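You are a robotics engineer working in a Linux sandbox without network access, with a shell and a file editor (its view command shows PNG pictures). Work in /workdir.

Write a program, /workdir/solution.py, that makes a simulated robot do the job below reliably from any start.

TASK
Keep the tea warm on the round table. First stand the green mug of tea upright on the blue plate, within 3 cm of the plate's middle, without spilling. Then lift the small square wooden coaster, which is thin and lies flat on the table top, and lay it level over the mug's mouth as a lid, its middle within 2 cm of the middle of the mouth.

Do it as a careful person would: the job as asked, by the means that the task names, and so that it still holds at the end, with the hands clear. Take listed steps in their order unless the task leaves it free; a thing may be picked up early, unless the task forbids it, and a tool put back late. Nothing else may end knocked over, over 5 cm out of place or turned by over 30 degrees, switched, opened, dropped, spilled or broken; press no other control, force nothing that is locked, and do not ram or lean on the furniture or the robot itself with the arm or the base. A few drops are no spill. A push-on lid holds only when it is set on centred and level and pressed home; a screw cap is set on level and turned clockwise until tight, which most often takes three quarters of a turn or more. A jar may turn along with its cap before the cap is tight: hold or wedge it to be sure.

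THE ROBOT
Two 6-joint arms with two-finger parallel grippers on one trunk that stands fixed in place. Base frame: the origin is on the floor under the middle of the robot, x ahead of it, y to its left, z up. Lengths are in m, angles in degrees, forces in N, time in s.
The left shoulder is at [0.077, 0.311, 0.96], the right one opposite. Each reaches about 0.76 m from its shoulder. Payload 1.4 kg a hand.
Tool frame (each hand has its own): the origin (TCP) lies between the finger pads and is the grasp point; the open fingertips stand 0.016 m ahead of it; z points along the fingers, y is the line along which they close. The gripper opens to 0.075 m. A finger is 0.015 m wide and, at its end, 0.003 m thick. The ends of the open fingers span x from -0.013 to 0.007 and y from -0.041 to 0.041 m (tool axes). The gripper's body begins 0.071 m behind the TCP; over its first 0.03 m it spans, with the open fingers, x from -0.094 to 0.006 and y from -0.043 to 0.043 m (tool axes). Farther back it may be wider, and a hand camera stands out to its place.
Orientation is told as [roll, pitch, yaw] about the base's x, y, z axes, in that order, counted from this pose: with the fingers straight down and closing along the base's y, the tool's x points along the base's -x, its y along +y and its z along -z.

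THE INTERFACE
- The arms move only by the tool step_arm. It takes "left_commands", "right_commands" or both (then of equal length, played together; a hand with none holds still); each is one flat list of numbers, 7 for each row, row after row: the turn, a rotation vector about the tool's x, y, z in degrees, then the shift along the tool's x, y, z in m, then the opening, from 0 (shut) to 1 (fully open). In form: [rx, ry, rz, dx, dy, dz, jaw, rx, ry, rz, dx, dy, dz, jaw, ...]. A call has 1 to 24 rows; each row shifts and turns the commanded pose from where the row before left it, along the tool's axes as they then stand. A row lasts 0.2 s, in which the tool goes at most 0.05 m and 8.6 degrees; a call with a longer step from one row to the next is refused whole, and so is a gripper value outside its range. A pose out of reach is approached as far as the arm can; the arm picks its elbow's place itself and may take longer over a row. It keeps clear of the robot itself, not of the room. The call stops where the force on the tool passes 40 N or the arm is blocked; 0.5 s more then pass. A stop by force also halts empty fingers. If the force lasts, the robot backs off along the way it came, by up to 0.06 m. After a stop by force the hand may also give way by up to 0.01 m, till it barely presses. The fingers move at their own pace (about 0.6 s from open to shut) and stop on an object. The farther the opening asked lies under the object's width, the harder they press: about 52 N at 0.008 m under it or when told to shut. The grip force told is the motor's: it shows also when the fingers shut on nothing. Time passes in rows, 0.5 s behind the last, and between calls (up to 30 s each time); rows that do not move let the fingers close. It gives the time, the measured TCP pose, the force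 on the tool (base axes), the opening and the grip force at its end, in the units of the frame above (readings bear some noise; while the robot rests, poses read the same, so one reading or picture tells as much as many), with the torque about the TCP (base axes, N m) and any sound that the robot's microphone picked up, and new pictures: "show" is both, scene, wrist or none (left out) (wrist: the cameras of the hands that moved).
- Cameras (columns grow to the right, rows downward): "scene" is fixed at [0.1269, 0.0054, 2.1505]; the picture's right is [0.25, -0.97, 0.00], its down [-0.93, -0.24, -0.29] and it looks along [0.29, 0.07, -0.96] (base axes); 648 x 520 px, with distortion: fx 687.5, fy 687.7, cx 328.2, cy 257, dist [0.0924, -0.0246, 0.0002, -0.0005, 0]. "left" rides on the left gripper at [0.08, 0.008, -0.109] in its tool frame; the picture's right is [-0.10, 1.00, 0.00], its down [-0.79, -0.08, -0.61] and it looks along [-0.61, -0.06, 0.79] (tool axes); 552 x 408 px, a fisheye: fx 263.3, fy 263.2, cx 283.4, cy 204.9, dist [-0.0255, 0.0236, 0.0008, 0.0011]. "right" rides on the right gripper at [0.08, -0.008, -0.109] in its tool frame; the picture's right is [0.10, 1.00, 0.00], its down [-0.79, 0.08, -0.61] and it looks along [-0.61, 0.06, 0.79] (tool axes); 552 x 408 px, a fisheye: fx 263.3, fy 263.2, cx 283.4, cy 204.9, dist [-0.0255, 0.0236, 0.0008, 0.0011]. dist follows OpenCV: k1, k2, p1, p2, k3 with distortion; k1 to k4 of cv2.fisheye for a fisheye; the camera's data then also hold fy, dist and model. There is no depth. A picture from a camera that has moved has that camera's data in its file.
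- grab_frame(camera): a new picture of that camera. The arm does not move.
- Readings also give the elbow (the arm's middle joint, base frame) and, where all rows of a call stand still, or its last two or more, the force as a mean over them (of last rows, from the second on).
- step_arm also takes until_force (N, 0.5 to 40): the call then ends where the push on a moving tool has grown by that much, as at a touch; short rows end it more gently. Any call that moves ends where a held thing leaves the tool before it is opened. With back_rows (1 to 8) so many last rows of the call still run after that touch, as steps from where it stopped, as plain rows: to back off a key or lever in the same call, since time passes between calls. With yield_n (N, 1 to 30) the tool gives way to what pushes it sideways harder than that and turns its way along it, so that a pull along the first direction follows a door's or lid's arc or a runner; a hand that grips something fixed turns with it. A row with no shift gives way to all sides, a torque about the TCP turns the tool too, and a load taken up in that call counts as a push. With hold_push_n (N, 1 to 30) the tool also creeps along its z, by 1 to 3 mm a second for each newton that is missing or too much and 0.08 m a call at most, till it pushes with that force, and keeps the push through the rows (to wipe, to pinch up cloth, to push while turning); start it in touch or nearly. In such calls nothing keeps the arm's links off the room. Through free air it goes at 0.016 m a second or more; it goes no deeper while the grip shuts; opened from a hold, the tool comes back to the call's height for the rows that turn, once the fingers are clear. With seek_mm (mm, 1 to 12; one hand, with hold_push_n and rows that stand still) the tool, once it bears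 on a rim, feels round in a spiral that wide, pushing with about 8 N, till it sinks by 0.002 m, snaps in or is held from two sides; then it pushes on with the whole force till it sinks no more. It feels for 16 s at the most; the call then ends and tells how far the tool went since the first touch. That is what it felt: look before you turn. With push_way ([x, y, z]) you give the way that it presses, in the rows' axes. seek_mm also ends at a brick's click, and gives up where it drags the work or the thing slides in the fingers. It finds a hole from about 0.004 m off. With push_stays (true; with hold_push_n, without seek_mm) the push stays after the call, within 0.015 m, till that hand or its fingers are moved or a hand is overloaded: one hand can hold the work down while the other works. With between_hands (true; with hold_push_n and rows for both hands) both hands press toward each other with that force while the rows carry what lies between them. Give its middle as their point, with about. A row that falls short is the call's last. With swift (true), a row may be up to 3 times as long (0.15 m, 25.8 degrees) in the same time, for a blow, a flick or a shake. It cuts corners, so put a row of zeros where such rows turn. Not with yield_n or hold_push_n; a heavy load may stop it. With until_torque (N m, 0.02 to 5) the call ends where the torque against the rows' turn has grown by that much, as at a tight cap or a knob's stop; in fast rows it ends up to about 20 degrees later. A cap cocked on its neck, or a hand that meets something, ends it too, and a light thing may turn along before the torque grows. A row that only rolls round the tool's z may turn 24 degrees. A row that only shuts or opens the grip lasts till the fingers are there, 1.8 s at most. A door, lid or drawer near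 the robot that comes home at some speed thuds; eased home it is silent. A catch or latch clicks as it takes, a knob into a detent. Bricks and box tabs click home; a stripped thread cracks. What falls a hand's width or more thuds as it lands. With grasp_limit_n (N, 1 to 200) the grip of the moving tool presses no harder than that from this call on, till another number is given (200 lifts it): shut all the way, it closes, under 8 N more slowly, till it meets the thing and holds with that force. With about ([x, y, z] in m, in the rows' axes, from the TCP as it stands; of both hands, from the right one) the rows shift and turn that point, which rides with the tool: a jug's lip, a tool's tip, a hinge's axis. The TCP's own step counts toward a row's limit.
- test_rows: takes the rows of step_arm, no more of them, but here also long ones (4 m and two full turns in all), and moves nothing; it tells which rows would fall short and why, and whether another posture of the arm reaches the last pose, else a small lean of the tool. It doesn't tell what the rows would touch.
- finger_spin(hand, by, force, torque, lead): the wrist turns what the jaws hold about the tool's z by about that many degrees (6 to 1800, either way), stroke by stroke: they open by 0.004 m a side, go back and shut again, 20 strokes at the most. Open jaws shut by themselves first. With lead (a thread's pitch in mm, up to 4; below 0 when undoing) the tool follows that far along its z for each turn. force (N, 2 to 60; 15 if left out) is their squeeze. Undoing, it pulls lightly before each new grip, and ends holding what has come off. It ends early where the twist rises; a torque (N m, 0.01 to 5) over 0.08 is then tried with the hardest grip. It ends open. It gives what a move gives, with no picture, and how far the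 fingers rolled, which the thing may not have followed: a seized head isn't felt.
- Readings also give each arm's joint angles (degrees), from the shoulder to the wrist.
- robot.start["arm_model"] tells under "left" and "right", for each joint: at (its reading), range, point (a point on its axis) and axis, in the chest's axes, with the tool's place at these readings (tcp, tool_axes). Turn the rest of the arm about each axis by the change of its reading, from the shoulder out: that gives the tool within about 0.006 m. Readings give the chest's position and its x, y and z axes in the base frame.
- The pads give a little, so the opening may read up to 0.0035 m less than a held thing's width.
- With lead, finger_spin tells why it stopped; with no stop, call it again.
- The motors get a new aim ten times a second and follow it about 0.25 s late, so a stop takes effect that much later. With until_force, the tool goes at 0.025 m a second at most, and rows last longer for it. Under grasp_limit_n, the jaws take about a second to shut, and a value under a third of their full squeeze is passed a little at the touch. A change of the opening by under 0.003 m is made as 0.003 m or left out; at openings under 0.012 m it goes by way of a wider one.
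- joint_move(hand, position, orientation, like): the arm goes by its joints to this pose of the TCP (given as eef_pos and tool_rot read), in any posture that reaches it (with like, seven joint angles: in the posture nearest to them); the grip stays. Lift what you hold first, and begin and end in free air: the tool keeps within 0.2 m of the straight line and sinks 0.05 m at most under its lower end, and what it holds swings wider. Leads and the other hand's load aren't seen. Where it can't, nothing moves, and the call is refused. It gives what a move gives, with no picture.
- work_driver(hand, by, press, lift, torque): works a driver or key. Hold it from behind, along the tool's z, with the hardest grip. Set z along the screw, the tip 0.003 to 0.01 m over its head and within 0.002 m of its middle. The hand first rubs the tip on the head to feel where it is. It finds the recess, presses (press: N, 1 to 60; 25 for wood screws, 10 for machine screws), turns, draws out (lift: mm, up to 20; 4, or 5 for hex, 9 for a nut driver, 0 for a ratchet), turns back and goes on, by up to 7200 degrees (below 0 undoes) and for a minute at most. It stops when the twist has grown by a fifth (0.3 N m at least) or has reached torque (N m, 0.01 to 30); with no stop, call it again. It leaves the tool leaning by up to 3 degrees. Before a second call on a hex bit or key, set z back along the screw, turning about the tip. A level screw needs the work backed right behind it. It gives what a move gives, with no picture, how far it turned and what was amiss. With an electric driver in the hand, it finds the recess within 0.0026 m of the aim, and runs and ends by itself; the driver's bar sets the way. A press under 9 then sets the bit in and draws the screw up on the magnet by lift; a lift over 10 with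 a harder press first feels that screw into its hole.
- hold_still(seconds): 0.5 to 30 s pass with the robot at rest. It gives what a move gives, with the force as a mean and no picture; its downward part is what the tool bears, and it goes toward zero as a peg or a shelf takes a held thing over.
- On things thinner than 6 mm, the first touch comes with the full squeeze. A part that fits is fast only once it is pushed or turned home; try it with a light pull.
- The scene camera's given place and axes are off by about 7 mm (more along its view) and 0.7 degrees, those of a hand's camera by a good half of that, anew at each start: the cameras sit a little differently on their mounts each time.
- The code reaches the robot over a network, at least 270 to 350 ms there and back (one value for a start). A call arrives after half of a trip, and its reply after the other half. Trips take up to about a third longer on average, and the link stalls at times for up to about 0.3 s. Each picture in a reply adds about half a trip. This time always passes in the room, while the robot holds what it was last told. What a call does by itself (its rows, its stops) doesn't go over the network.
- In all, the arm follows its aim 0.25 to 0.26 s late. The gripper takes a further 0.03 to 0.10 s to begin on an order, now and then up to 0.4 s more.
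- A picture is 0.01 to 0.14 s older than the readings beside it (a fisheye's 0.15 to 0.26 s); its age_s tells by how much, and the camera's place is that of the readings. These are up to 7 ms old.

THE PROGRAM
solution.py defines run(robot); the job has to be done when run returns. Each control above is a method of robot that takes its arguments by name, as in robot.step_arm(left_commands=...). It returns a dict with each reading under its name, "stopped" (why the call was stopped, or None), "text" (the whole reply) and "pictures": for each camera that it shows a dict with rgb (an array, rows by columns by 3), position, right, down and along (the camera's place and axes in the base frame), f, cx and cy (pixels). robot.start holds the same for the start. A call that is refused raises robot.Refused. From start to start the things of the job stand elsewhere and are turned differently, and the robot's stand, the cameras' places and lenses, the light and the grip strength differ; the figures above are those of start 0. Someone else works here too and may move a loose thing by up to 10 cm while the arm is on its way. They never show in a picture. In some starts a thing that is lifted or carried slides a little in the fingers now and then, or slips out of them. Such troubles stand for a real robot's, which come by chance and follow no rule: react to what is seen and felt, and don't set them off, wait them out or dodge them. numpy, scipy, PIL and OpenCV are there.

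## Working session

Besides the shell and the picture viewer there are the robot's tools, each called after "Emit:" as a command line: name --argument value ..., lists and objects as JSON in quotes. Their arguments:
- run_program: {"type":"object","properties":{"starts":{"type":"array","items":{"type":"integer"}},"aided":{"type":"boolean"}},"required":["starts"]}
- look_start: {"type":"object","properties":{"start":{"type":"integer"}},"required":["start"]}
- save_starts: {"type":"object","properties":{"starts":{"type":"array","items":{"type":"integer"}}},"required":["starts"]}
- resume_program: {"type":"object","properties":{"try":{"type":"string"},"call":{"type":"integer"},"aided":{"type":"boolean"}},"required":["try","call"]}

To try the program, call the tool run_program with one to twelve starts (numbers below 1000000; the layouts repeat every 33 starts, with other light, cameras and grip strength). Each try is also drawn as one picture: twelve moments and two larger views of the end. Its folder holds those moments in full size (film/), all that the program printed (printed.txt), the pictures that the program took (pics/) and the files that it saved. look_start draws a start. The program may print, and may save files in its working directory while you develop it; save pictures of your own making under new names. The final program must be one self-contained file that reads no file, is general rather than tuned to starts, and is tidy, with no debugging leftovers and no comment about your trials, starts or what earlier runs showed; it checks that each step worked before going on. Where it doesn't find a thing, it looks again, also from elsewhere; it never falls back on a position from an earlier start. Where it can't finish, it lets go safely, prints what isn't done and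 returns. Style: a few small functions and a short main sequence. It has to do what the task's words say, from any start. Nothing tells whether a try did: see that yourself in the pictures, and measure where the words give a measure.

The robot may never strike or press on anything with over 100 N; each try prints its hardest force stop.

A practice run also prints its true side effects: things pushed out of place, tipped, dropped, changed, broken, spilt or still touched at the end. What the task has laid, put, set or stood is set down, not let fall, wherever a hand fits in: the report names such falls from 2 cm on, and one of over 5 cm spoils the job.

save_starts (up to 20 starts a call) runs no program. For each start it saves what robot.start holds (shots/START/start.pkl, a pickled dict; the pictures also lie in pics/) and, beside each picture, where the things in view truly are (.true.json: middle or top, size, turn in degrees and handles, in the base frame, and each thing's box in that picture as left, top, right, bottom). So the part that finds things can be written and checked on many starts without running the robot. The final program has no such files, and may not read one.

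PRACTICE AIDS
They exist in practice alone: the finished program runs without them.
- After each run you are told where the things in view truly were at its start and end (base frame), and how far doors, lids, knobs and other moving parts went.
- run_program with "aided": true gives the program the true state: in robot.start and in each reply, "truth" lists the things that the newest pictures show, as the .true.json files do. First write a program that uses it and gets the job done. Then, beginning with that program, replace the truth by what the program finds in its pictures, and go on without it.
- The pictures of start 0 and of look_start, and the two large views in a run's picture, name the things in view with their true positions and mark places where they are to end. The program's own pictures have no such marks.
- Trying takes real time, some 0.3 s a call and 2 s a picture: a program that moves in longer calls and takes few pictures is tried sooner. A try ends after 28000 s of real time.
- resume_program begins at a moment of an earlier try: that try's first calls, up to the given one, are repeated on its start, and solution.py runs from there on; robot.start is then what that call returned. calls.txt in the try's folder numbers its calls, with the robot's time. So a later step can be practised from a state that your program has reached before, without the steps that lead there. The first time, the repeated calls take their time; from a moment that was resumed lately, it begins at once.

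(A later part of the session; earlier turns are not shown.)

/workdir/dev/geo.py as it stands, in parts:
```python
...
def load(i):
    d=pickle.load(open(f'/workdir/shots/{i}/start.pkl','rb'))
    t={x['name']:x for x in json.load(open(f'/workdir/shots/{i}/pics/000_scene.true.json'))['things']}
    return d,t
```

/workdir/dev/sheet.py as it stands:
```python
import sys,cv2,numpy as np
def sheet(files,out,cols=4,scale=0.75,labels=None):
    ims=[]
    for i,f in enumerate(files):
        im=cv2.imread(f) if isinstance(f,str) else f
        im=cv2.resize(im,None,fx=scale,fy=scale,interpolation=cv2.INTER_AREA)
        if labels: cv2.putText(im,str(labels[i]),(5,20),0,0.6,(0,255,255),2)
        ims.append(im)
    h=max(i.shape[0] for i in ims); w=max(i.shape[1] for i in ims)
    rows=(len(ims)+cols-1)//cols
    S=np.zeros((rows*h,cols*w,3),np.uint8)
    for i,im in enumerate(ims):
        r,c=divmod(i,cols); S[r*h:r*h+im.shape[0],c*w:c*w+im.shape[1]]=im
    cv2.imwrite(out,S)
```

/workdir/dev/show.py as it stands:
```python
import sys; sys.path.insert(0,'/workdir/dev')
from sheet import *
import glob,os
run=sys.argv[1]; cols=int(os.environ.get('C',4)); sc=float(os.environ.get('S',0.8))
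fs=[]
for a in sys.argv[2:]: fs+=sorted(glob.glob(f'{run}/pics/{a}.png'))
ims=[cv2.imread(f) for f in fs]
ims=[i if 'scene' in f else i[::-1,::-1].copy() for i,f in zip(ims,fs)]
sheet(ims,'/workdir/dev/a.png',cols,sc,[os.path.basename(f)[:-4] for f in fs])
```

```bash
cd /workdir && cat dev/e1.py dev/e2.py && cat runs/004_start2/printed.txt && ls runs/004_start2 runs/004_start2/pics && cat runs/004_start2/calls.txt | head -20
```

```text
def run(robot):
    try: main(robot)
    finally: dump()
def main(robot):
    T={x['name']:x for x in robot.start['truth']}
    L,Rr=Hand(robot,'left'),Hand(robot,'right')
    m=np.array(T['green mug']['centre'])+[0,0.018,0]; m[2]=0.872
    pl=np.array(T['waffle plate']['top'])
    co=np.array(T['wooden coaster']['centre'])
    head=lambda c,sg: np.degrees(np.arctan2(c[1]-0.3*sg,c[0]-0.06))
    Rr.swing(np.array([0.30,-0.35,0.95]),tool(0,70),tag='park',show='both')
    R=tool(head(m,1),40); g=m+R[:,1]*0.038-UP*0.008
    L.swing(g-R[:,2]*0.10+UP*0.10,R,tag='view1',show='both')
    L.line(g-R[:,2]*0.10+UP*0.10,R,tag='again')
    L.line(g-R[:,2]*0.10+UP*0.10,R,tag='again')
    L.jaw=0.55
    L.line(g+UP*0.07-R[:,2]*0.02,R,tag='view2',show='wrist')
    L.line(g+UP*0.035,R,tag='view3',show='wrist')
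    L.line(g,R,step=0.01,tag='down',show='wrist',until_force=12)
    L.line(g,R,step=0.01,tag='again')
    L.grip(0,tag='grip',show='both')
    L.line(g+UP*0.045,R,step=0.01,tag='lift',show='both')
    R2=tool(head(pl,1),40); g2=pl+R2[:,1]*0.038+UP*(0.092-0.008)
    L.line(g2+UP*0.04,R2,step=0.02,tag='carry',show='both')
    L.line(g2+UP*0.02,R2,step=0.01,tag='over')
    for k in range(8):
        L.line(L.p-UP*0.004,L.R,tag='lower',rest=2)
    L.grip(0.5,tag='open',show='both')
    L.line(L.p+UP*0.07,R2,step=0.015,tag='up',show='both')
    L.swing(np.array([0.33,0.25,0.97]),tool(0,60),tag='park')
    R=tool(head(co,-1),60); Rr.jaw=0
    Rr.swing(co+UP*0.12,R,tag='cview',show='both')
    Rr.line(co+UP*0.04,R,tag='cview2',show='wrist')
    Rr.line(co+UP*0.0,R,step=0.005,until_force=6,tag='touch',show='wrist')
    for k in range(3):
        Rr.line(Rr.p-UP*0.004,Rr.R,tag='press',rest=2)
    Rr.line(Rr.p+[0,0.05,0],Rr.R,step=0.01,tag='drag',show='both')
    Rr.line(Rr.p+[-0.05,0.0,0],Rr.R,step=0.01,tag='drag',show='both')
    Rr.line(Rr.p+UP*0.08,Rr.R,tag='up',show='both')
def run(robot):
    try: main(robot)
    finally: dump()
def main(robot):
    T={x['name']:x for x in robot.start['truth']}
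    L,Rr=Hand(robot,'left'),Hand(robot,'right')
    co=np.array(T['wooden coaster']['centre'])
    C=np.array([1.012,0.02,0.783])
    head=lambda c,sg: np.degrees(np.arctan2(c[1]-0.3*sg,c[0]-0.06))
    R=tool(head(co,-1),60); Rr.jaw=0
    Rr.swing(co+UP*0.12,R,tag='cview',show='both')
    print(Rr.r['text'])
    for k in range(3): Rr.play([],rest=8,tag='still')
    for k in range(6): Rr.push([0,0,-0.003],tag='dn3',show='wrist' if k==5 else 'none')
    for k in range(8): Rr.push([0,0,0.003],tag='up3',show='wrist' if k==7 else 'none')
    for k in range(4): Rr.push([0,0.003,0],tag='y3',show='wrist' if k==3 else 'none')
    for k in range(4): Rr.push([0,-0.003,0],tag='-y3',show='wrist' if k==3 else 'none')
    Rr.reach(co+UP*0.04,R,tag='cview2',show='wrist')
    for k in range(6): Rr.push([0,0,-0.01],tag='press',show='wrist' if k==5 else 'none')
    n=C-co; n/=np.linalg.norm(n); n=np.array([np.cos(0.40),np.sin(0.40),0])
    goal=C-n*(0.587-0.025)
    Rr.push(goal-co,step=0.01,tag='drag',show='both')
    Rr.push([0,0,0.08],tag='up',show='both')
    Rr.swing(np.array([0.30,-0.45,0.98]),tool(-20,70),tag='park',show='scene')
    T={x['name']:x for x in Rr.r['truth']}; print(T['wooden coaster'],goal)
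    co=np.array(T['wooden coaster']['centre']); yaw=T['wooden coaster']['yaw']
    cs=[np.radians(yaw+45+90*k) for k in range(4)]; cs=[np.array([np.cos(a),np.sin(a),0]) for a in cs]
    d=min(cs,key=lambda d:d@n); print(d,n)
    R=tool(np.degrees(0.40)-35,0,-90); g=co+d*0.056-R[:,2]*0.004
    print(ik('left',g,R),ik('left',g-0.05*R[:,2],R),ik('left',g-0.05*R[:,2]+UP*0.06,R))
    L.jaw=0.6
    L.swing(g-0.06*R[:,2]+UP*0.08,R,tag='pview',show='both')
    L.reach(g-0.05*R[:,2]+UP*0.04,R,tag='pview2',show='wrist')
    L.reach(g-0.04*R[:,2]+UP*0.003,R,tag='pview3',show='wrist')
    L.reach(g+UP*0.003,R,step=0.01,tag='in',show='both')
    L.grip(0,tag='grip',show='both')
    L.reach(g+UP*0.03,R,step=0.01,tag='lift',show='both')
    L.reach(g+UP*0.13,R,step=0.02,tag='lift')
    m=np.array(T['green mug']['centre'])+[0,0.018,0]; m[2]=0.875
    off=R.T@(co-g); R2=tool(-50,0,-90); g2=m-R2@off; g2[2]=0.875
    print(ik('left',g2,R2))
    L.line(g2+UP*0.04,R2,step=0.02,tag='carry')
    L.reach(g2+UP*0.035,R2,tag='over',show='both')
    L.reach(g2+UP*0.015,R2,tag='over',show='both')
cview      r t=3.1 p [ 0.6253 -0.2198  0.9086] err [-1.7 -2.8  5.6] [-0.1 -0.2 -0.2] lag [-1.7 -2.8  5.6] F [-0.5, 0.5, -0.5] op 0.0 38.5 
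time: 3.1
left_eef_pos: [0.3341, 0.2129, 0.9863]
left_tool_rot: [-0.4, -0.6, 0.1]
left_wrist_force: [-1.0, 0.7, -0.7]
left_torque: [0.0, 0.01, -0.02]
left_opening: 0.075
left_grip_force: 0.0
left_joint angles: [15.2, 11.9, 0.0, 89.9, 77.5, 89.8, 15.3]
left_elbow: [0.1321, 0.28, 1.218]
right_eef_pos: [0.6253, -0.2198, 0.9086]
right_tool_rot: [-0.2, -30.2, 8.2]
right_wrist_force: [-0.5, 0.5, -0.5]
right_torque: [-0.03, 0.07, 0.02]
right_opening: 0.0
right_grip_force: 38.5
right_joint angles: [8.1, 55.5, 0.0, 41.7, 52.6, 90.1, -0.1]
right_elbow: [0.295, -0.2662, 1.1099]
right joints allow a turn about the tool's z of: [120.0, -120.0]
chest position: [-0.0001, 0.0001, 0.9599]
chest axes: [[1.0, 0.0, 0.0], [0.0, 1.0, 0.0], [0.0, 0.0, 1.0]]
still      r t=5.9 p [ 0.6253 -0.2204  0.9081] err [ 0.  -0.6 -0.5] [-0.   0.  -0.1] lag [-1.7 -3.4  5.1] F [-4.3, -0.3, -0.9] op 0.0 38.6 
still      r t=8.4 p [ 0.6253 -0.2204  0.9081] err [0. 0. 0.] [0. 0. 0.] lag [-1.7 -3.4  5.1] F [-5.2, 0.2, -1.2] op 0.0 39.0 
still      r t=10.9 p [ 0.6254 -0.2205  0.908 ] err [ 0.1 -0.1 -0.1] [0. 0. 0.] lag [-1.6 -3.5  5. ] F [-4.8, -0.8, -0.7] op 0.0 38.7 
dn3        r t=12.0 p [ 0.6262 -0.2193  0.9078] err [0.8 1.2 2.8] [ 0.  -0.1  0.1] lag [-0.8 -2.3  7.8] F [-2.2, -1.0, 0.8] op 0.0 39.0 
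dn3        r t=13.0 p [ 0.626  -0.2195  0.9015] err [-0.2 -0.2 -3.3] [-0.   0.2 -0. ] lag [-1.  -2.5  4.5] F [2.5, 0.1, 1.8] op 0.0 38.9 
dn3        r t=14.1 p [ 0.6272 -0.2193  0.8994] err [1.2 0.2 0.9] [ 0.  -0.2  0. ] lag [ 0.2 -2.3  5.4] F [1.3, -0.2, 1.8] op 0.0 38.9 
dn3        r t=15.1 p [ 0.6276 -0.2192  0.8974] err [0.4 0.1 1. ] [0. 0. 0.] lag [ 0.6 -2.2  6.4] F [4.4, 0.3, 2.6] op 0.0 38.8 
dn3        r t=16.2 p [ 0.6265 -0.219   0.8919] err [-1.1  0.2 -2.5] [-0.   0.3  0. ] lag [-0.5 -2.   3.9] F [3.1, -0.2, 1.4] op 0.0 38.1 
dn3        r t=17.3 p [ 0.6277 -0.2182  0.8899] err [1.2 0.8 1. ] [ 0.  -0.2  0.1] lag [ 0.7 -1.2  4.9] F [8.5, 1.8, 2.1] op 0.0 38.7 
up3        r t=18.5 p [ 0.6266 -0.2186  0.8878] err [-1.1 -0.4 -5.1] [-0.   0.3 -0. ] lag [-0.4 -1.6 -0.2] F [4.0, 1.0, 0.5] op 0.0 39.0 
up3        r t=19.6 p [ 0.6258 -0.2181  0.8886] err [-0.8  0.5 -2.2] [-0.   0.1  0. ] lag [-1.2 -1.1 -2.4] F [-1.6, -0.2, -1.2] op 0.0 38.4 
up3        r t=20.6 p [ 0.6273 -0.2182  0.8959] err [ 1.5 -0.1  4.3] [ 0.1 -0.5  0. ] lag [ 0.3 -1.2  1.9] F [-7.3, -0.7, -2.6] op 0.0 37.9 
up3        r t=21.6 p [ 0.6265 -0.2186  0.8981] err [-0.8 -0.4 -0.8] [-0.   0.2 -0. ] lag [-0.5 -1.6  1.1] F [-7.0, -1.7, -2.2] op 0.0 38.1 
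up3        r t=22.8 p [ 0.6265 -0.2181  0.9007] err [ 0.   0.5 -0.4] [ 0.  -0.1  0. ] lag [-0.5 -1.1  0.7] F [0.3, -1.0, -0.1] op 0.0 38.4 
up3        r t=23.8 p [ 0.6272 -0.2188  0.9079] err [ 0.7 -0.7  4.2] [ 0.  -0.3  0. ] lag [ 0.2 -1.8  4.9] F [-1.2, 0.1, -0.5] op 0.0 39.1 
up3        r t=24.9 p [ 0.6276 -0.2178  0.9111] err [0.4 1.  0.2] [ 0.  -0.1 -0. ] lag [ 0.6 -0.8  5.1] F [-9.9, -2.0, -1.1] op 0.0 38.8 
up3        r t=26.0 p [ 0.6282 -0.2178  0.9144] err [0.6 0.  0.3] [0. 0. 0.] lag [ 1.2 -0.8  5.4] F [-11.0, -1.6, -3.1] op 0.0 38.8 
y3         r t=27.2 p [ 0.6285 -0.2155  0.9142] err [ 0.3 -0.7 -0.2] [0.  0.  0.1] lag [ 1.5 -1.5  5.2] F [-10.3, -2.8, -2.0] op 0.0 38.7 
y3         r t=28.3 p [ 0.6282 -0.2119  0.9149] err [-0.3  0.6  0.7] [ 0.1 -0.1  0.2] lag [ 1.2 -0.9  5.9] F [-3.7, -1.1, 0.2] op 0.0 38.8 
y3         r t=29.4 p [ 0.6278 -0.2097  0.9144] err [-0.4 -0.8 -0.5] [-0.   0.1 -0. ] lag [ 0.8 -1.7  5.4] F [-2.3, -1.1, 0.8] op 0.0 38.6 
y3         r t=30.5 p [ 0.6275 -0.2075  0.9141] err [-0.3 -0.8 -0.3] [-0.   0.1 -0. ] lag [ 0.5 -2.5  5.1] F [-3.8, -1.2, 0.0] op 0.0 38.5 
-y3        r t=31.7 p [ 0.6277 -0.2082  0.9142] err [0.2 2.3 0.1] [0. 0. 0.] lag [ 0.7 -0.2  5.2] F [0.6, 0.3, 0.6] op 0.0 38.8 
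-y3        r t=32.8 p [ 0.6279 -0.2103  0.9142] err [0.2 0.9 0. ] [-0.   0.  -0.2] lag [0.9 0.7 5.2] F [2.5, 1.1, 0.1] op 0.0 38.7 
-y3        r t=33.9 p [ 0.6281 -0.2107  0.9133] err [ 0.2  2.6 -0.9] [0. 0. 0.] lag [1.1 3.3 4.3] F [-4.9, -1.0, -0.7] op 0.0 38.6 
-y3        r t=34.9 p [ 0.6278 -0.2149  0.9108] err [-0.3 -1.2 -2.5] [-0.1  0.4 -0.2] lag [0.8 2.1 1.8] F [-3.8, -0.3, 0.4] op 0.0 38.9 
cview2     r t=36.6 p [ 0.6268 -0.2174  0.8204] err [-0.2 -0.4 -2.6] [-0.1  0.4 -0. ] lag [ 0.6  1.7 -0.8] F [-1.0, -0.8, -0.1] op 0.0 38.5 
cview2     r t=37.6 p [ 0.6266 -0.2175  0.8208] err [-0.4 -0.5 -2.2] [-0.1  0.4 -0. ] lag [ 0.2  1.2 -3. ] F [0.2, 1.1, -1.3] op 0.0 38.6 
press      r t=38.9 p [ 0.6265 -0.2174  0.8146] err [-0.1  0.1  3.8] [ 0.  -0.3  0. ] lag [0.1 1.3 0.8] F [5.1, 1.8, 1.1] op 0.0 38.5 
press      r t=40.0 p [ 0.6287 -0.2174  0.8113] err [2.2 0.  6.7] [ 0.1 -0.7 -0. ] lag [2.3 1.3 7.5] F [-1.8, -0.4, 1.1] op 0.0 38.3 
press      r t=41.0 p [ 0.6305 -0.217   0.808 ] err [1.8 0.4 6.7] [ 0.1 -0.6  0. ] lag [ 4.1  1.7 14.2] F [5.2, 1.5, 3.9] op 0.0 38.5 
press      r t=42.1 p [ 0.6347 -0.2165  0.807 ] err [4.2 0.5 9. ] [ 0.2 -1.2  0. ] lag [ 8.3  2.2 23.2] F [3.7, 0.7, 6.2] op 0.0 38.3 
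press      r t=43.3 p [ 0.6383 -0.2159  0.8064] err [3.6 0.6 9.4] [ 0.1 -0.9 -0. ] lag [11.9  2.8 32.6] F [-1.1, -0.3, 7.2] op 0.0 38.7 
press      r t=44.4 p [ 0.6441 -0.2153  0.806 ] err [5.8 0.6 9.6] [ 0.2 -1.5  0. ] lag [17.7  3.4 42.2] F [-6.6, -0.7, 9.9] op 0.0 38.7 
drag       r t=48.3 p [ 0.5458 -0.1973  0.8066] err [34.3 -0.1  0.6] [ 1.3 -7.4 -0.3] lag [52.   3.3 42.8] F [6.3, -0.3, 5.8] op 0.0 38.8 
up         r t=50.1 p [ 0.4928 -0.2044  0.8349] err [-53.   -7.1 -51.7] [-2.5 12.8  0.4] lag [-1.  -3.8 -8.9] F [0.1, -1.1, -2.9] op 0.0 38.6 
park       r t=53.5 p [ 0.3044 -0.4484  0.99  ] err [ 4.4  1.6 10. ] [ 0.3 -0.9  0.2] lag [ 3.4 -2.2  1.1] F [5.2, -1.0, 2.5] op 0.0 38.6 
{'name': 'wooden coaster', 'centre': [0.51, -0.205, 0.783], 'size': [0.095, 0.095, 0.006], 'yaw': 97.0, 'tilt': 0, 'foot_top_z': [0.78, 0.785]} [ 0.4944 -0.1989  0.783 ]
[-0.6157 -0.788   0.    ] [0.9211 0.3894 0.    ]
(array([ 61.2404,  89.7696,  58.8952, -58.6648, 139.1587,  90.    ]), np.float64(0.03950716665771903)) (array([ 65.5329,  84.19  ,  73.4388, -67.6289, 143.4512,  90.    ]), np.float64(0.06840135977093753)) (array([ 65.5329,  72.691 ,  81.8965, -64.5876, 143.4512,  90.    ]), np.float64(0.08854916975412502))
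pview      l t=58.7 p [ 0.4123 -0.2355  0.8642] err [-0.6  0.2  1.2] [ 0.7  0.4 -0.1] lag [-0.6  0.2  1.2] F [-1.6, 3.9, 3.2] op 0.045 0.0 
pview2     l t=60.3 p [ 0.4202 -0.2395  0.8233] err [-2.5 -1.7  0.3] [-0.4 -0.3 -0. ] lag [-3.2 -1.4  1.5] F [-3.9, 5.9, 6.3] op 0.045 0.2 
pview2     l t=61.3 p [ 0.4236 -0.2375  0.8224] err [ 0.9  0.3 -0.6] [-0.4 -0.2  0.1] lag [-2.3 -1.1  0.9] F [0.3, -2.3, -1.1] op 0.045 0.1 
pview3     l t=62.9 p [ 0.4336 -0.241   0.7906] err [ 1.1 -1.1  4.6] [-0.8 -0.4  0.2] lag [-1.2 -2.2  5.5] F [0.1, -0.1, 1.2] op 0.045 0.0 
pview3     l t=64.0 p [ 0.4337 -0.2418  0.7878] err [ 1.2 -1.9  1.8] [-0.3 -0.  -0.3] lag [ 0.  -4.1  7.3] F [-0.5, 0.3, 1.3] op 0.045 0.0 
in         l t=65.8 p [ 0.4692 -0.2454  0.7861] err [-2.4  2.9  0.1] [0.3 0.1 0.3] lag [-2.4 -1.2  7.4] F [-3.7, 6.4, 5.2] op 0.045 0.1 
in         l t=66.9 p [ 0.471  -0.2488  0.7862] err [-0.6 -0.5  0.2] [ 0.1  0.2 -0.2] lag [-3.  -1.7  7.6] F [-4.2, 6.1, 4.4] op 0.045 0.0 
grip       l t=73.7 p [ 0.4713 -0.2473  0.7877] err [0.3 1.5 1.5] [-3.4  0.3  0.2] lag [-2.7 -0.2  9.1] F [-3.7, 5.3, 2.0] op 0.035 50.2 
lift       l t=75.5 p [ 0.47   -0.2484  0.7908] err [ -1.6  -0.1 -22.2] [-3.4  1.5 -1.7] lag [ -4.3  -0.3 -13.1] F [10.5, -16.9, -16.9] op 0.0354 49.6 
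lift       l t=76.8 p [ 0.4686 -0.2506  0.791 ] err [ -3.   -2.3 -22. ] [-5.   2.4 -3.1] lag [ -7.3  -2.6 -35.1] F [5.0, -6.2, -6.7] op 0.0361 1.4 stopped in row 3 (left hand): the force on the tool passed its limit at 40 N (the readings are from after the stop); the commanded pose is now the measured one
lift       l t=78.4 p [ 0.468  -0.2505  0.7905] err [  -3.6   -2.2 -122.5] [-4.7  2.8 -3.3] lag [ -10.9   -4.8 -157.6] F [-3.6, 4.0, -0.4] op 0.0365 1.6 stopped in row 2 (left hand): the force on the tool passed its limit at 45 N (the readings are from after the stop); the commanded pose is now the measured one
lift       l t=79.7 p [ 0.4681 -0.2498  0.7908] err [  -3.5   -1.5 -122.2] [-5.2  3.2 -3.5] lag [ -14.4   -6.3 -279.8] F [0.5, -1.0, -1.1] op 0.0366 0.7 stopped in row 2 (left hand): the force on the tool passed its limit at 43 N (the readings are from after the stop); the commanded pose is now the measured one
(array([ -8.7724,  58.8056, 106.4857, -75.2913,  31.2276,  90.    ]), np.float64(0.15988419490061706))
carry      l t=81.1 p [ 0.4676 -0.2495  0.7908] err [-100.5 -460.9 -124.2] [-3.8  4.8 33.9] lag [-115.  -467.3 -404. ] F [1.6, -4.6, -3.6] op 0.0364 1.9 stopped in row 2 (left hand): the force on the tool passed its limit at 42 N (the readings are from after the stop); the commanded pose is now the measured one
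over       l t=82.3 p [ 0.467  -0.2492  0.7908] err [-101.1 -460.6 -119.2] [-4.   4.9 33.9] lag [-216.1 -927.9 -523.2] F [2.7, -5.3, -4.7] op 0.0363 1.3 stopped in row 2 (left hand): the force on the tool passed its limit at 44 N (the readings are from after the stop); the commanded pose is now the measured one
over       l t=83.5 p [ 0.4643 -0.2504  0.7904] err [-103.8 -461.8 -119.6] [-3.9  5.  33.4] lag [ -319.9 -1389.7  -642.8] F [1.3, -1.6, -2.9] op 0.0409 5.4 stopped in row 2 (left hand): the force on the tool passed its limit at 42 N (the readings are from after the stop); the commanded pose is now the measured one
over       l t=85.2 p [ 0.4636 -0.25    0.791 ] err [-104.5 -461.4  -99. ] [-4.2  5.1 33.2] lag [ -424.4 -1851.2  -741.8] F [2.6, -3.8, -2.3] op 0.0362 4.3 stopped in row 2 (left hand): the force on the tool passed its limit at 43 N (the readings are from after the stop); the commanded pose is now the measured one
over       l t=86.8 p [ 0.4539 -0.2576  0.7902] err [-114.2 -469.   -99.8] [-4.8  4.  33.7] lag [ -538.6 -2320.2  -841.6] F [25.6, -3.9, -0.9] op 0.0348 50.1 
runs/004_start2:
calls.txt
film
film.png
log.pkl
pics
printed.txt
solution.py

runs/004_start2/pics:
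000_left.json
000_left.png
000_right.json
000_right.png
000_scene.json
000_scene.png
001_right.json
001_right.png
001_scene.json
001_scene.png
012_right.json
012_right.png
022_right.json
022_right.png
026_right.json
026_right.png
031_right.json
031_right.png
034_right.json
034_right.png
041_right.json
041_right.png
042_right.json
042_right.png
042_scene.json
042_scene.png
043_right.json
043_right.png
043_scene.json
043_scene.png
044_scene.json
044_scene.png
045_left.json
045_left.png
045_scene.json
045_scene.png
047_left.json
047_left.png
049_left.json
049_left.png
052_left.json
052_left.png
052_scene.json
052_scene.png
053_left.json
053_left.png
053_scene.json
053_scene.png
055_left.json
055_left.png
055_scene.json
055_scene.png
061_left.json
061_left.png
061_scene.json
061_scene.png
063_left.json
063_left.png
063_scene.json
063_scene.png
1 3.1 s step_arm
2 5.9 s step_arm
3 8.4 s step_arm
4 10.9 s step_arm
5 12.0 s step_arm
6 13.0 s step_arm
7 14.1 s step_arm
8 15.1 s step_arm
9 16.2 s step_arm
10 17.3 s step_arm
11 18.5 s step_arm
12 19.6 s step_arm
13 20.6 s step_arm
14 21.6 s step_arm
15 22.8 s step_arm
16 23.8 s step_arm
17 24.9 s step_arm
18 26.0 s step_arm
19 27.2 s step_arm
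20 28.3 s step_arm
```

```bash
cd /workdir && cat runs/003_start2/printed.txt; python3 - <<'E'
import pickle,json
d=pickle.load(open('shots/2/start.pkl','rb'))
for k,v in d.items():
    if k=='pictures':
        for c,p in v.items(): print(c,{a:b for a,b in p.items() if a!='rgb'})
    elif k not in('text','arm_model'): print(k,v)
print(open('shots/2/pics/000_scene.true.json').read()[:3000])
E
```

```text
park       r t=2.3 p [ 0.2996 -0.3504  0.9504] err [-0.4 -0.4  0.4] [0.  0.5 0. ] F [3.0, 0.6, 1.6] op 0.075 0.0 
view1      l t=4.9 p [0.5483 0.2691 1.0285] err [-6.  -1.   0.2] [ 0.2 -0.  -0. ] F [-5.7, -1.2, -2.1] op 0.075 0.1 
again      l t=6.3 p [0.5548 0.2704 1.0264] err [ 0.5  0.3 -1.9] [ 0.2 -0.   0.1] F [-7.9, 0.1, -4.0] op 0.075 0.1 
again      l t=7.4 p [0.5561 0.2696 1.0316] err [ 1.8 -0.5  3.3] [-0.1 -0.4 -0. ] F [-1.6, -0.5, -1.4] op 0.075 0.0 
view2      l t=9.1 p [0.6143 0.2646 0.9461] err [-0.7  2.9 -0.8] [-0.1  0.5 -0.2] F [-6.2, 1.7, -1.5] op 0.041 0.1 
view3      l t=10.5 p [0.6341 0.2588 0.9064] err [ 3.9 -0.8  7.4] [-0.2 -0.9  0.1] F [2.2, 1.2, 2.9] op 0.041 0.1 
down       l t=13.2 p [0.6314 0.2587 0.8642] err [ 1.2 -0.9  0.2] [-0.1  0.   0.1] F [-0.4, 1.5, 4.2] op 0.041 0.0 
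again      l t=14.5 p [0.631  0.2596 0.8635] err [ 0.8 -0.  -0.5] [-0.1  0.   0.1] F [3.3, -0.6, 1.4] op 0.041 0.1 
grip       l t=16.4 p [0.6311 0.2565 0.8638] err [ 0.1 -3.1  0.3] [ 0.1 -0.  -0.5] F [-0.1, 0.5, 2.7] op 0.0107 49.8 
lift       l t=18.6 p [0.6162 0.2627 0.8662] err [-14.    3.1 -42.8] [1.  5.1 0.1] F [0.0, 0.0, -6.3] op 0.0089 50.2 
carry      l t=22.3 p [0.5923 0.0356 0.917 ] err [-4.2 12.   7. ] [2.3 0.2 0.7] F [-9.0, 4.6, -6.8] op 0.0089 49.5 
over       l t=24.1 p [0.5989 0.0241 0.8914] err [2.4 0.5 1.4] [0.7 0.2 0.2] F [3.4, -0.9, -2.4] op 0.0089 50.0 
lower      l t=25.6 p [0.6001 0.0237 0.8893] err [ 1.2 -0.4  1.9] [-0.1 -0.1 -0. ] F [0.1, 0.8, -2.2] op 0.0089 50.0 
lower      l t=27.1 p [0.6007 0.0225 0.8871] err [ 0.6 -1.2  1.8] [-0.1 -0.3 -0. ] F [-0.4, 0.6, -2.4] op 0.0089 49.9 
lower      l t=28.5 p [0.5998 0.0224 0.8819] err [-0.9 -0.1 -1.2] [-0.   0.1 -0.1] F [0.9, 0.4, -1.4] op 0.0089 49.8 
lower      l t=30.0 p [0.6002 0.0225 0.8783] err [0.4 0.1 0.4] [0. 0. 0.] F [-0.5, 0.8, -1.4] op 0.0089 50.2 
lower      l t=31.5 p [0.601  0.0221 0.8749] err [ 0.8 -0.4  0.6] [-0.1 -0.1  0. ] F [-0.1, 0.5, -0.9] op 0.0089 50.3 
lower      l t=32.9 p [0.6026 0.0212 0.8752] err [ 1.6 -0.9  4.3] [-0.3 -0.4 -0. ] F [-2.7, 2.0, -1.0] op 0.0089 50.5 
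lower      l t=34.4 p [0.6043 0.0205 0.8753] err [ 1.7 -0.7  4.1] [-0.3 -0.5  0. ] F [-1.5, 0.7, 0.7] op 0.0088 50.2 
lower      l t=35.8 p [0.6064 0.019  0.8758] err [ 2.1 -1.5  4.5] [-0.4 -0.6  0. ] F [1.2, -0.3, 1.2] op 0.0088 50.5 
open       l t=37.7 p [0.6131 0.0137 0.8836] err [ 6.7 -5.3  7.8] [-1.8 -2.2 -0.3] F [-0.3, -1.5, 0.8] op 0.0378 0.1 
up         l t=39.9 p [0.6154 0.0107 0.9667] err [ 2.3 -3.  13.1] [-1.3 -1.8 -0.1] F [0.3, 0.7, -0.1] op 0.0378 0.0 
park       l t=43.3 p [0.3325 0.2509 0.97  ] err [2.5 0.9 0. ] [ 0.4  0.7 -0.7] F [2.9, -0.1, 2.7] op 0.0378 0.1 
cview      r t=46.2 p [ 0.6287 -0.2199  0.9077] err [ 1.7 -2.9  4.7] [ 0.2 -0.9  0.3] F [-14.2, -2.9, -2.8] op 0.0 35.3 
cview2     r t=48.0 p [ 0.6282 -0.2147  0.8313] err [1.2 2.3 8.3] [ 0.2 -0.6 -0.2] F [-4.1, -0.9, 1.3] op 0.0 35.6 
touch      r t=49.7 p [ 0.6262 -0.2154  0.8192] err [-0.8  1.6 36.2] [ 0.   0.3 -0.2] F [9.8, 1.0, -0.5] op 0.0 35.5 stopped in row 4 (right hand): the force on the tool changed by as much as was asked; the commanded pose now lies on the row's line, as far along as the tool got
press      r t=51.4 p [ 0.6267 -0.2153  0.8184] err [0.5 0.1 3.2] [-0.3 -0.  -0. ] F [-0.7, -0.5, -0.1] op 0.0 35.0 
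press      r t=52.8 p [ 0.6266 -0.2152  0.8181] err [-0.1  0.1  3.7] [0. 0. 0.] F [-5.1, -1.4, 0.9] op 0.0 35.3 
press      r t=54.2 p [ 0.6287 -0.2143  0.8186] err [2.1 0.9 4.5] [ 0.1 -0.6  0. ] F [0.1, -0.7, 1.5] op 0.0 35.2 
drag       r t=56.2 p [ 0.6267 -0.1649  0.8142] err [-2.  -0.6 -4.4] [-0.   0.3  0.3] F [-13.9, -4.2, 0.3] op 0.0 35.1 
drag       r t=58.6 p [ 0.5793 -0.1655  0.8091] err [ 2.6 -0.6 -5.1] [ 0.  -0.1 -0.1] F [10.2, 1.8, -1.2] op 0.0 34.8 
up         r t=60.3 p [ 0.5739 -0.1651  0.8807] err [-5.4  0.4 -8.4] [-0.4  1.6  0.1] F [1.3, -0.4, -2.9] op 0.0 34.8 
stopped None
time 0.0
left_eef_pos [0.334, 0.2129, 0.9863]
left_tool_rot [-0.4, -0.6, 0.1]
left_wrist_force [0.2, -0.7, -0.1]
left_torque [0.01, -0.01, 0.01]
left_opening 0.075
left_grip_force 0.1
left_joint angles [15.2, 11.9, 0.0, 89.9, 77.5, 89.8, 15.3]
left_elbow [0.1321, 0.28, 1.218]
right_eef_pos [0.2642, -0.0701, 0.9862]
right_tool_rot [0.1, -0.3, 0.2]
right_wrist_force [0.4, 0.0, 0.3]
right_torque [0.0, -0.01, -0.01]
right_opening 0.075
right_grip_force 0.0
right_joint angles [42.9, 14.3, 0.0, 86.9, 78.5, 90.1, 42.7]
right_elbow [0.1232, -0.242, 1.2161]
chest position [-0.0001, 0.0001, 0.9599]
chest axes [[1.0, 0.0, 0.0], [0.0, 1.0, 0.0], [0.0, 0.0, 1.0]]
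scene {'position': array([ 0.3435, -0.2151,  1.7344]), 'right': array([ 0.7887, -0.6148,  0.    ]), 'down': array([-0.5754, -0.7381, -0.3523]), 'along': array([ 0.2166,  0.2779, -0.9359]), 'f': 564.1, 'cx': 328.2, 'cy': 257.0, 'fy': 564.3, 'dist': array([ 0.0924, -0.0246,  0.0002, -0.0005,  0.    ]), 'model': 'radial', 'age_s': 0.085}
right {'position': array([ 0.1836, -0.0793,  1.0946]), 'right': array([-9.890e-02,  9.951e-01, -1.000e-04]), 'down': array([0.784 , 0.078 , 0.6157]), 'along': array([ 0.6127,  0.0609, -0.788 ]), 'f': 263.3, 'cx': 283.4, 'cy': 204.9, 'fy': 263.2, 'dist': array([-0.0255,  0.0236,  0.0008,  0.0011]), 'model': 'fisheye', 'age_s': 0.227}
left {'position': array([0.2532, 0.2216, 1.0943]), 'right': array([ 0.0975,  0.9952, -0.0069]), 'down': array([ 0.7808, -0.0722,  0.6206]), 'along': array([ 0.6171, -0.0659, -0.7841]), 'f': 263.3, 'cx': 283.4, 'cy': 204.9, 'fy': 263.2, 'dist': array([-0.0255,  0.0236,  0.0008,  0.0011]), 'model': 'fisheye', 'age_s': 0.196}
{"time_s": 0.0, "things": [{"name": "green mug", "centre": [0.625, 0.204, 0.826], "size": [0.116, 0.08, 0.092], "yaw": -90.0, "tilt": 0, "foot_top_z": [0.78, 0.872], "box": [285, 133, 335, 198]}, {"name": "waffle plate", "top": [0.577, -0.009, 0.786], "size": [0.117, 0.117], "yaw": 129.0}, {"name": "wooden coaster", "centre": [0.627, -0.217, 0.783], "size": [0.095, 0.095, 0.006], "yaw": 97.0, "tilt": 0, "foot_top_z": [0.78, 0.785], "box": [430, 323, 512, 405]}, {"name": "side plate", "centre": [0.577, -0.009, 0.79], "size": [0.2, 0.197, 0.02], "yaw": 129.0, "tilt": 0, "foot_top_z": [0.78, 0.8], "box": [310, 229, 427, 340]}]}
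```

```bash
cd /workdir && C=4 S=0.85 python3 dev/show.py runs/004_start2 '001_right' '034_right' '041_right' '042_right' '045_left' '047_left' '049_left' '052_left' '045_scene' '052_scene' '042_scene' '044_scene'
```

```text
(no output)
```

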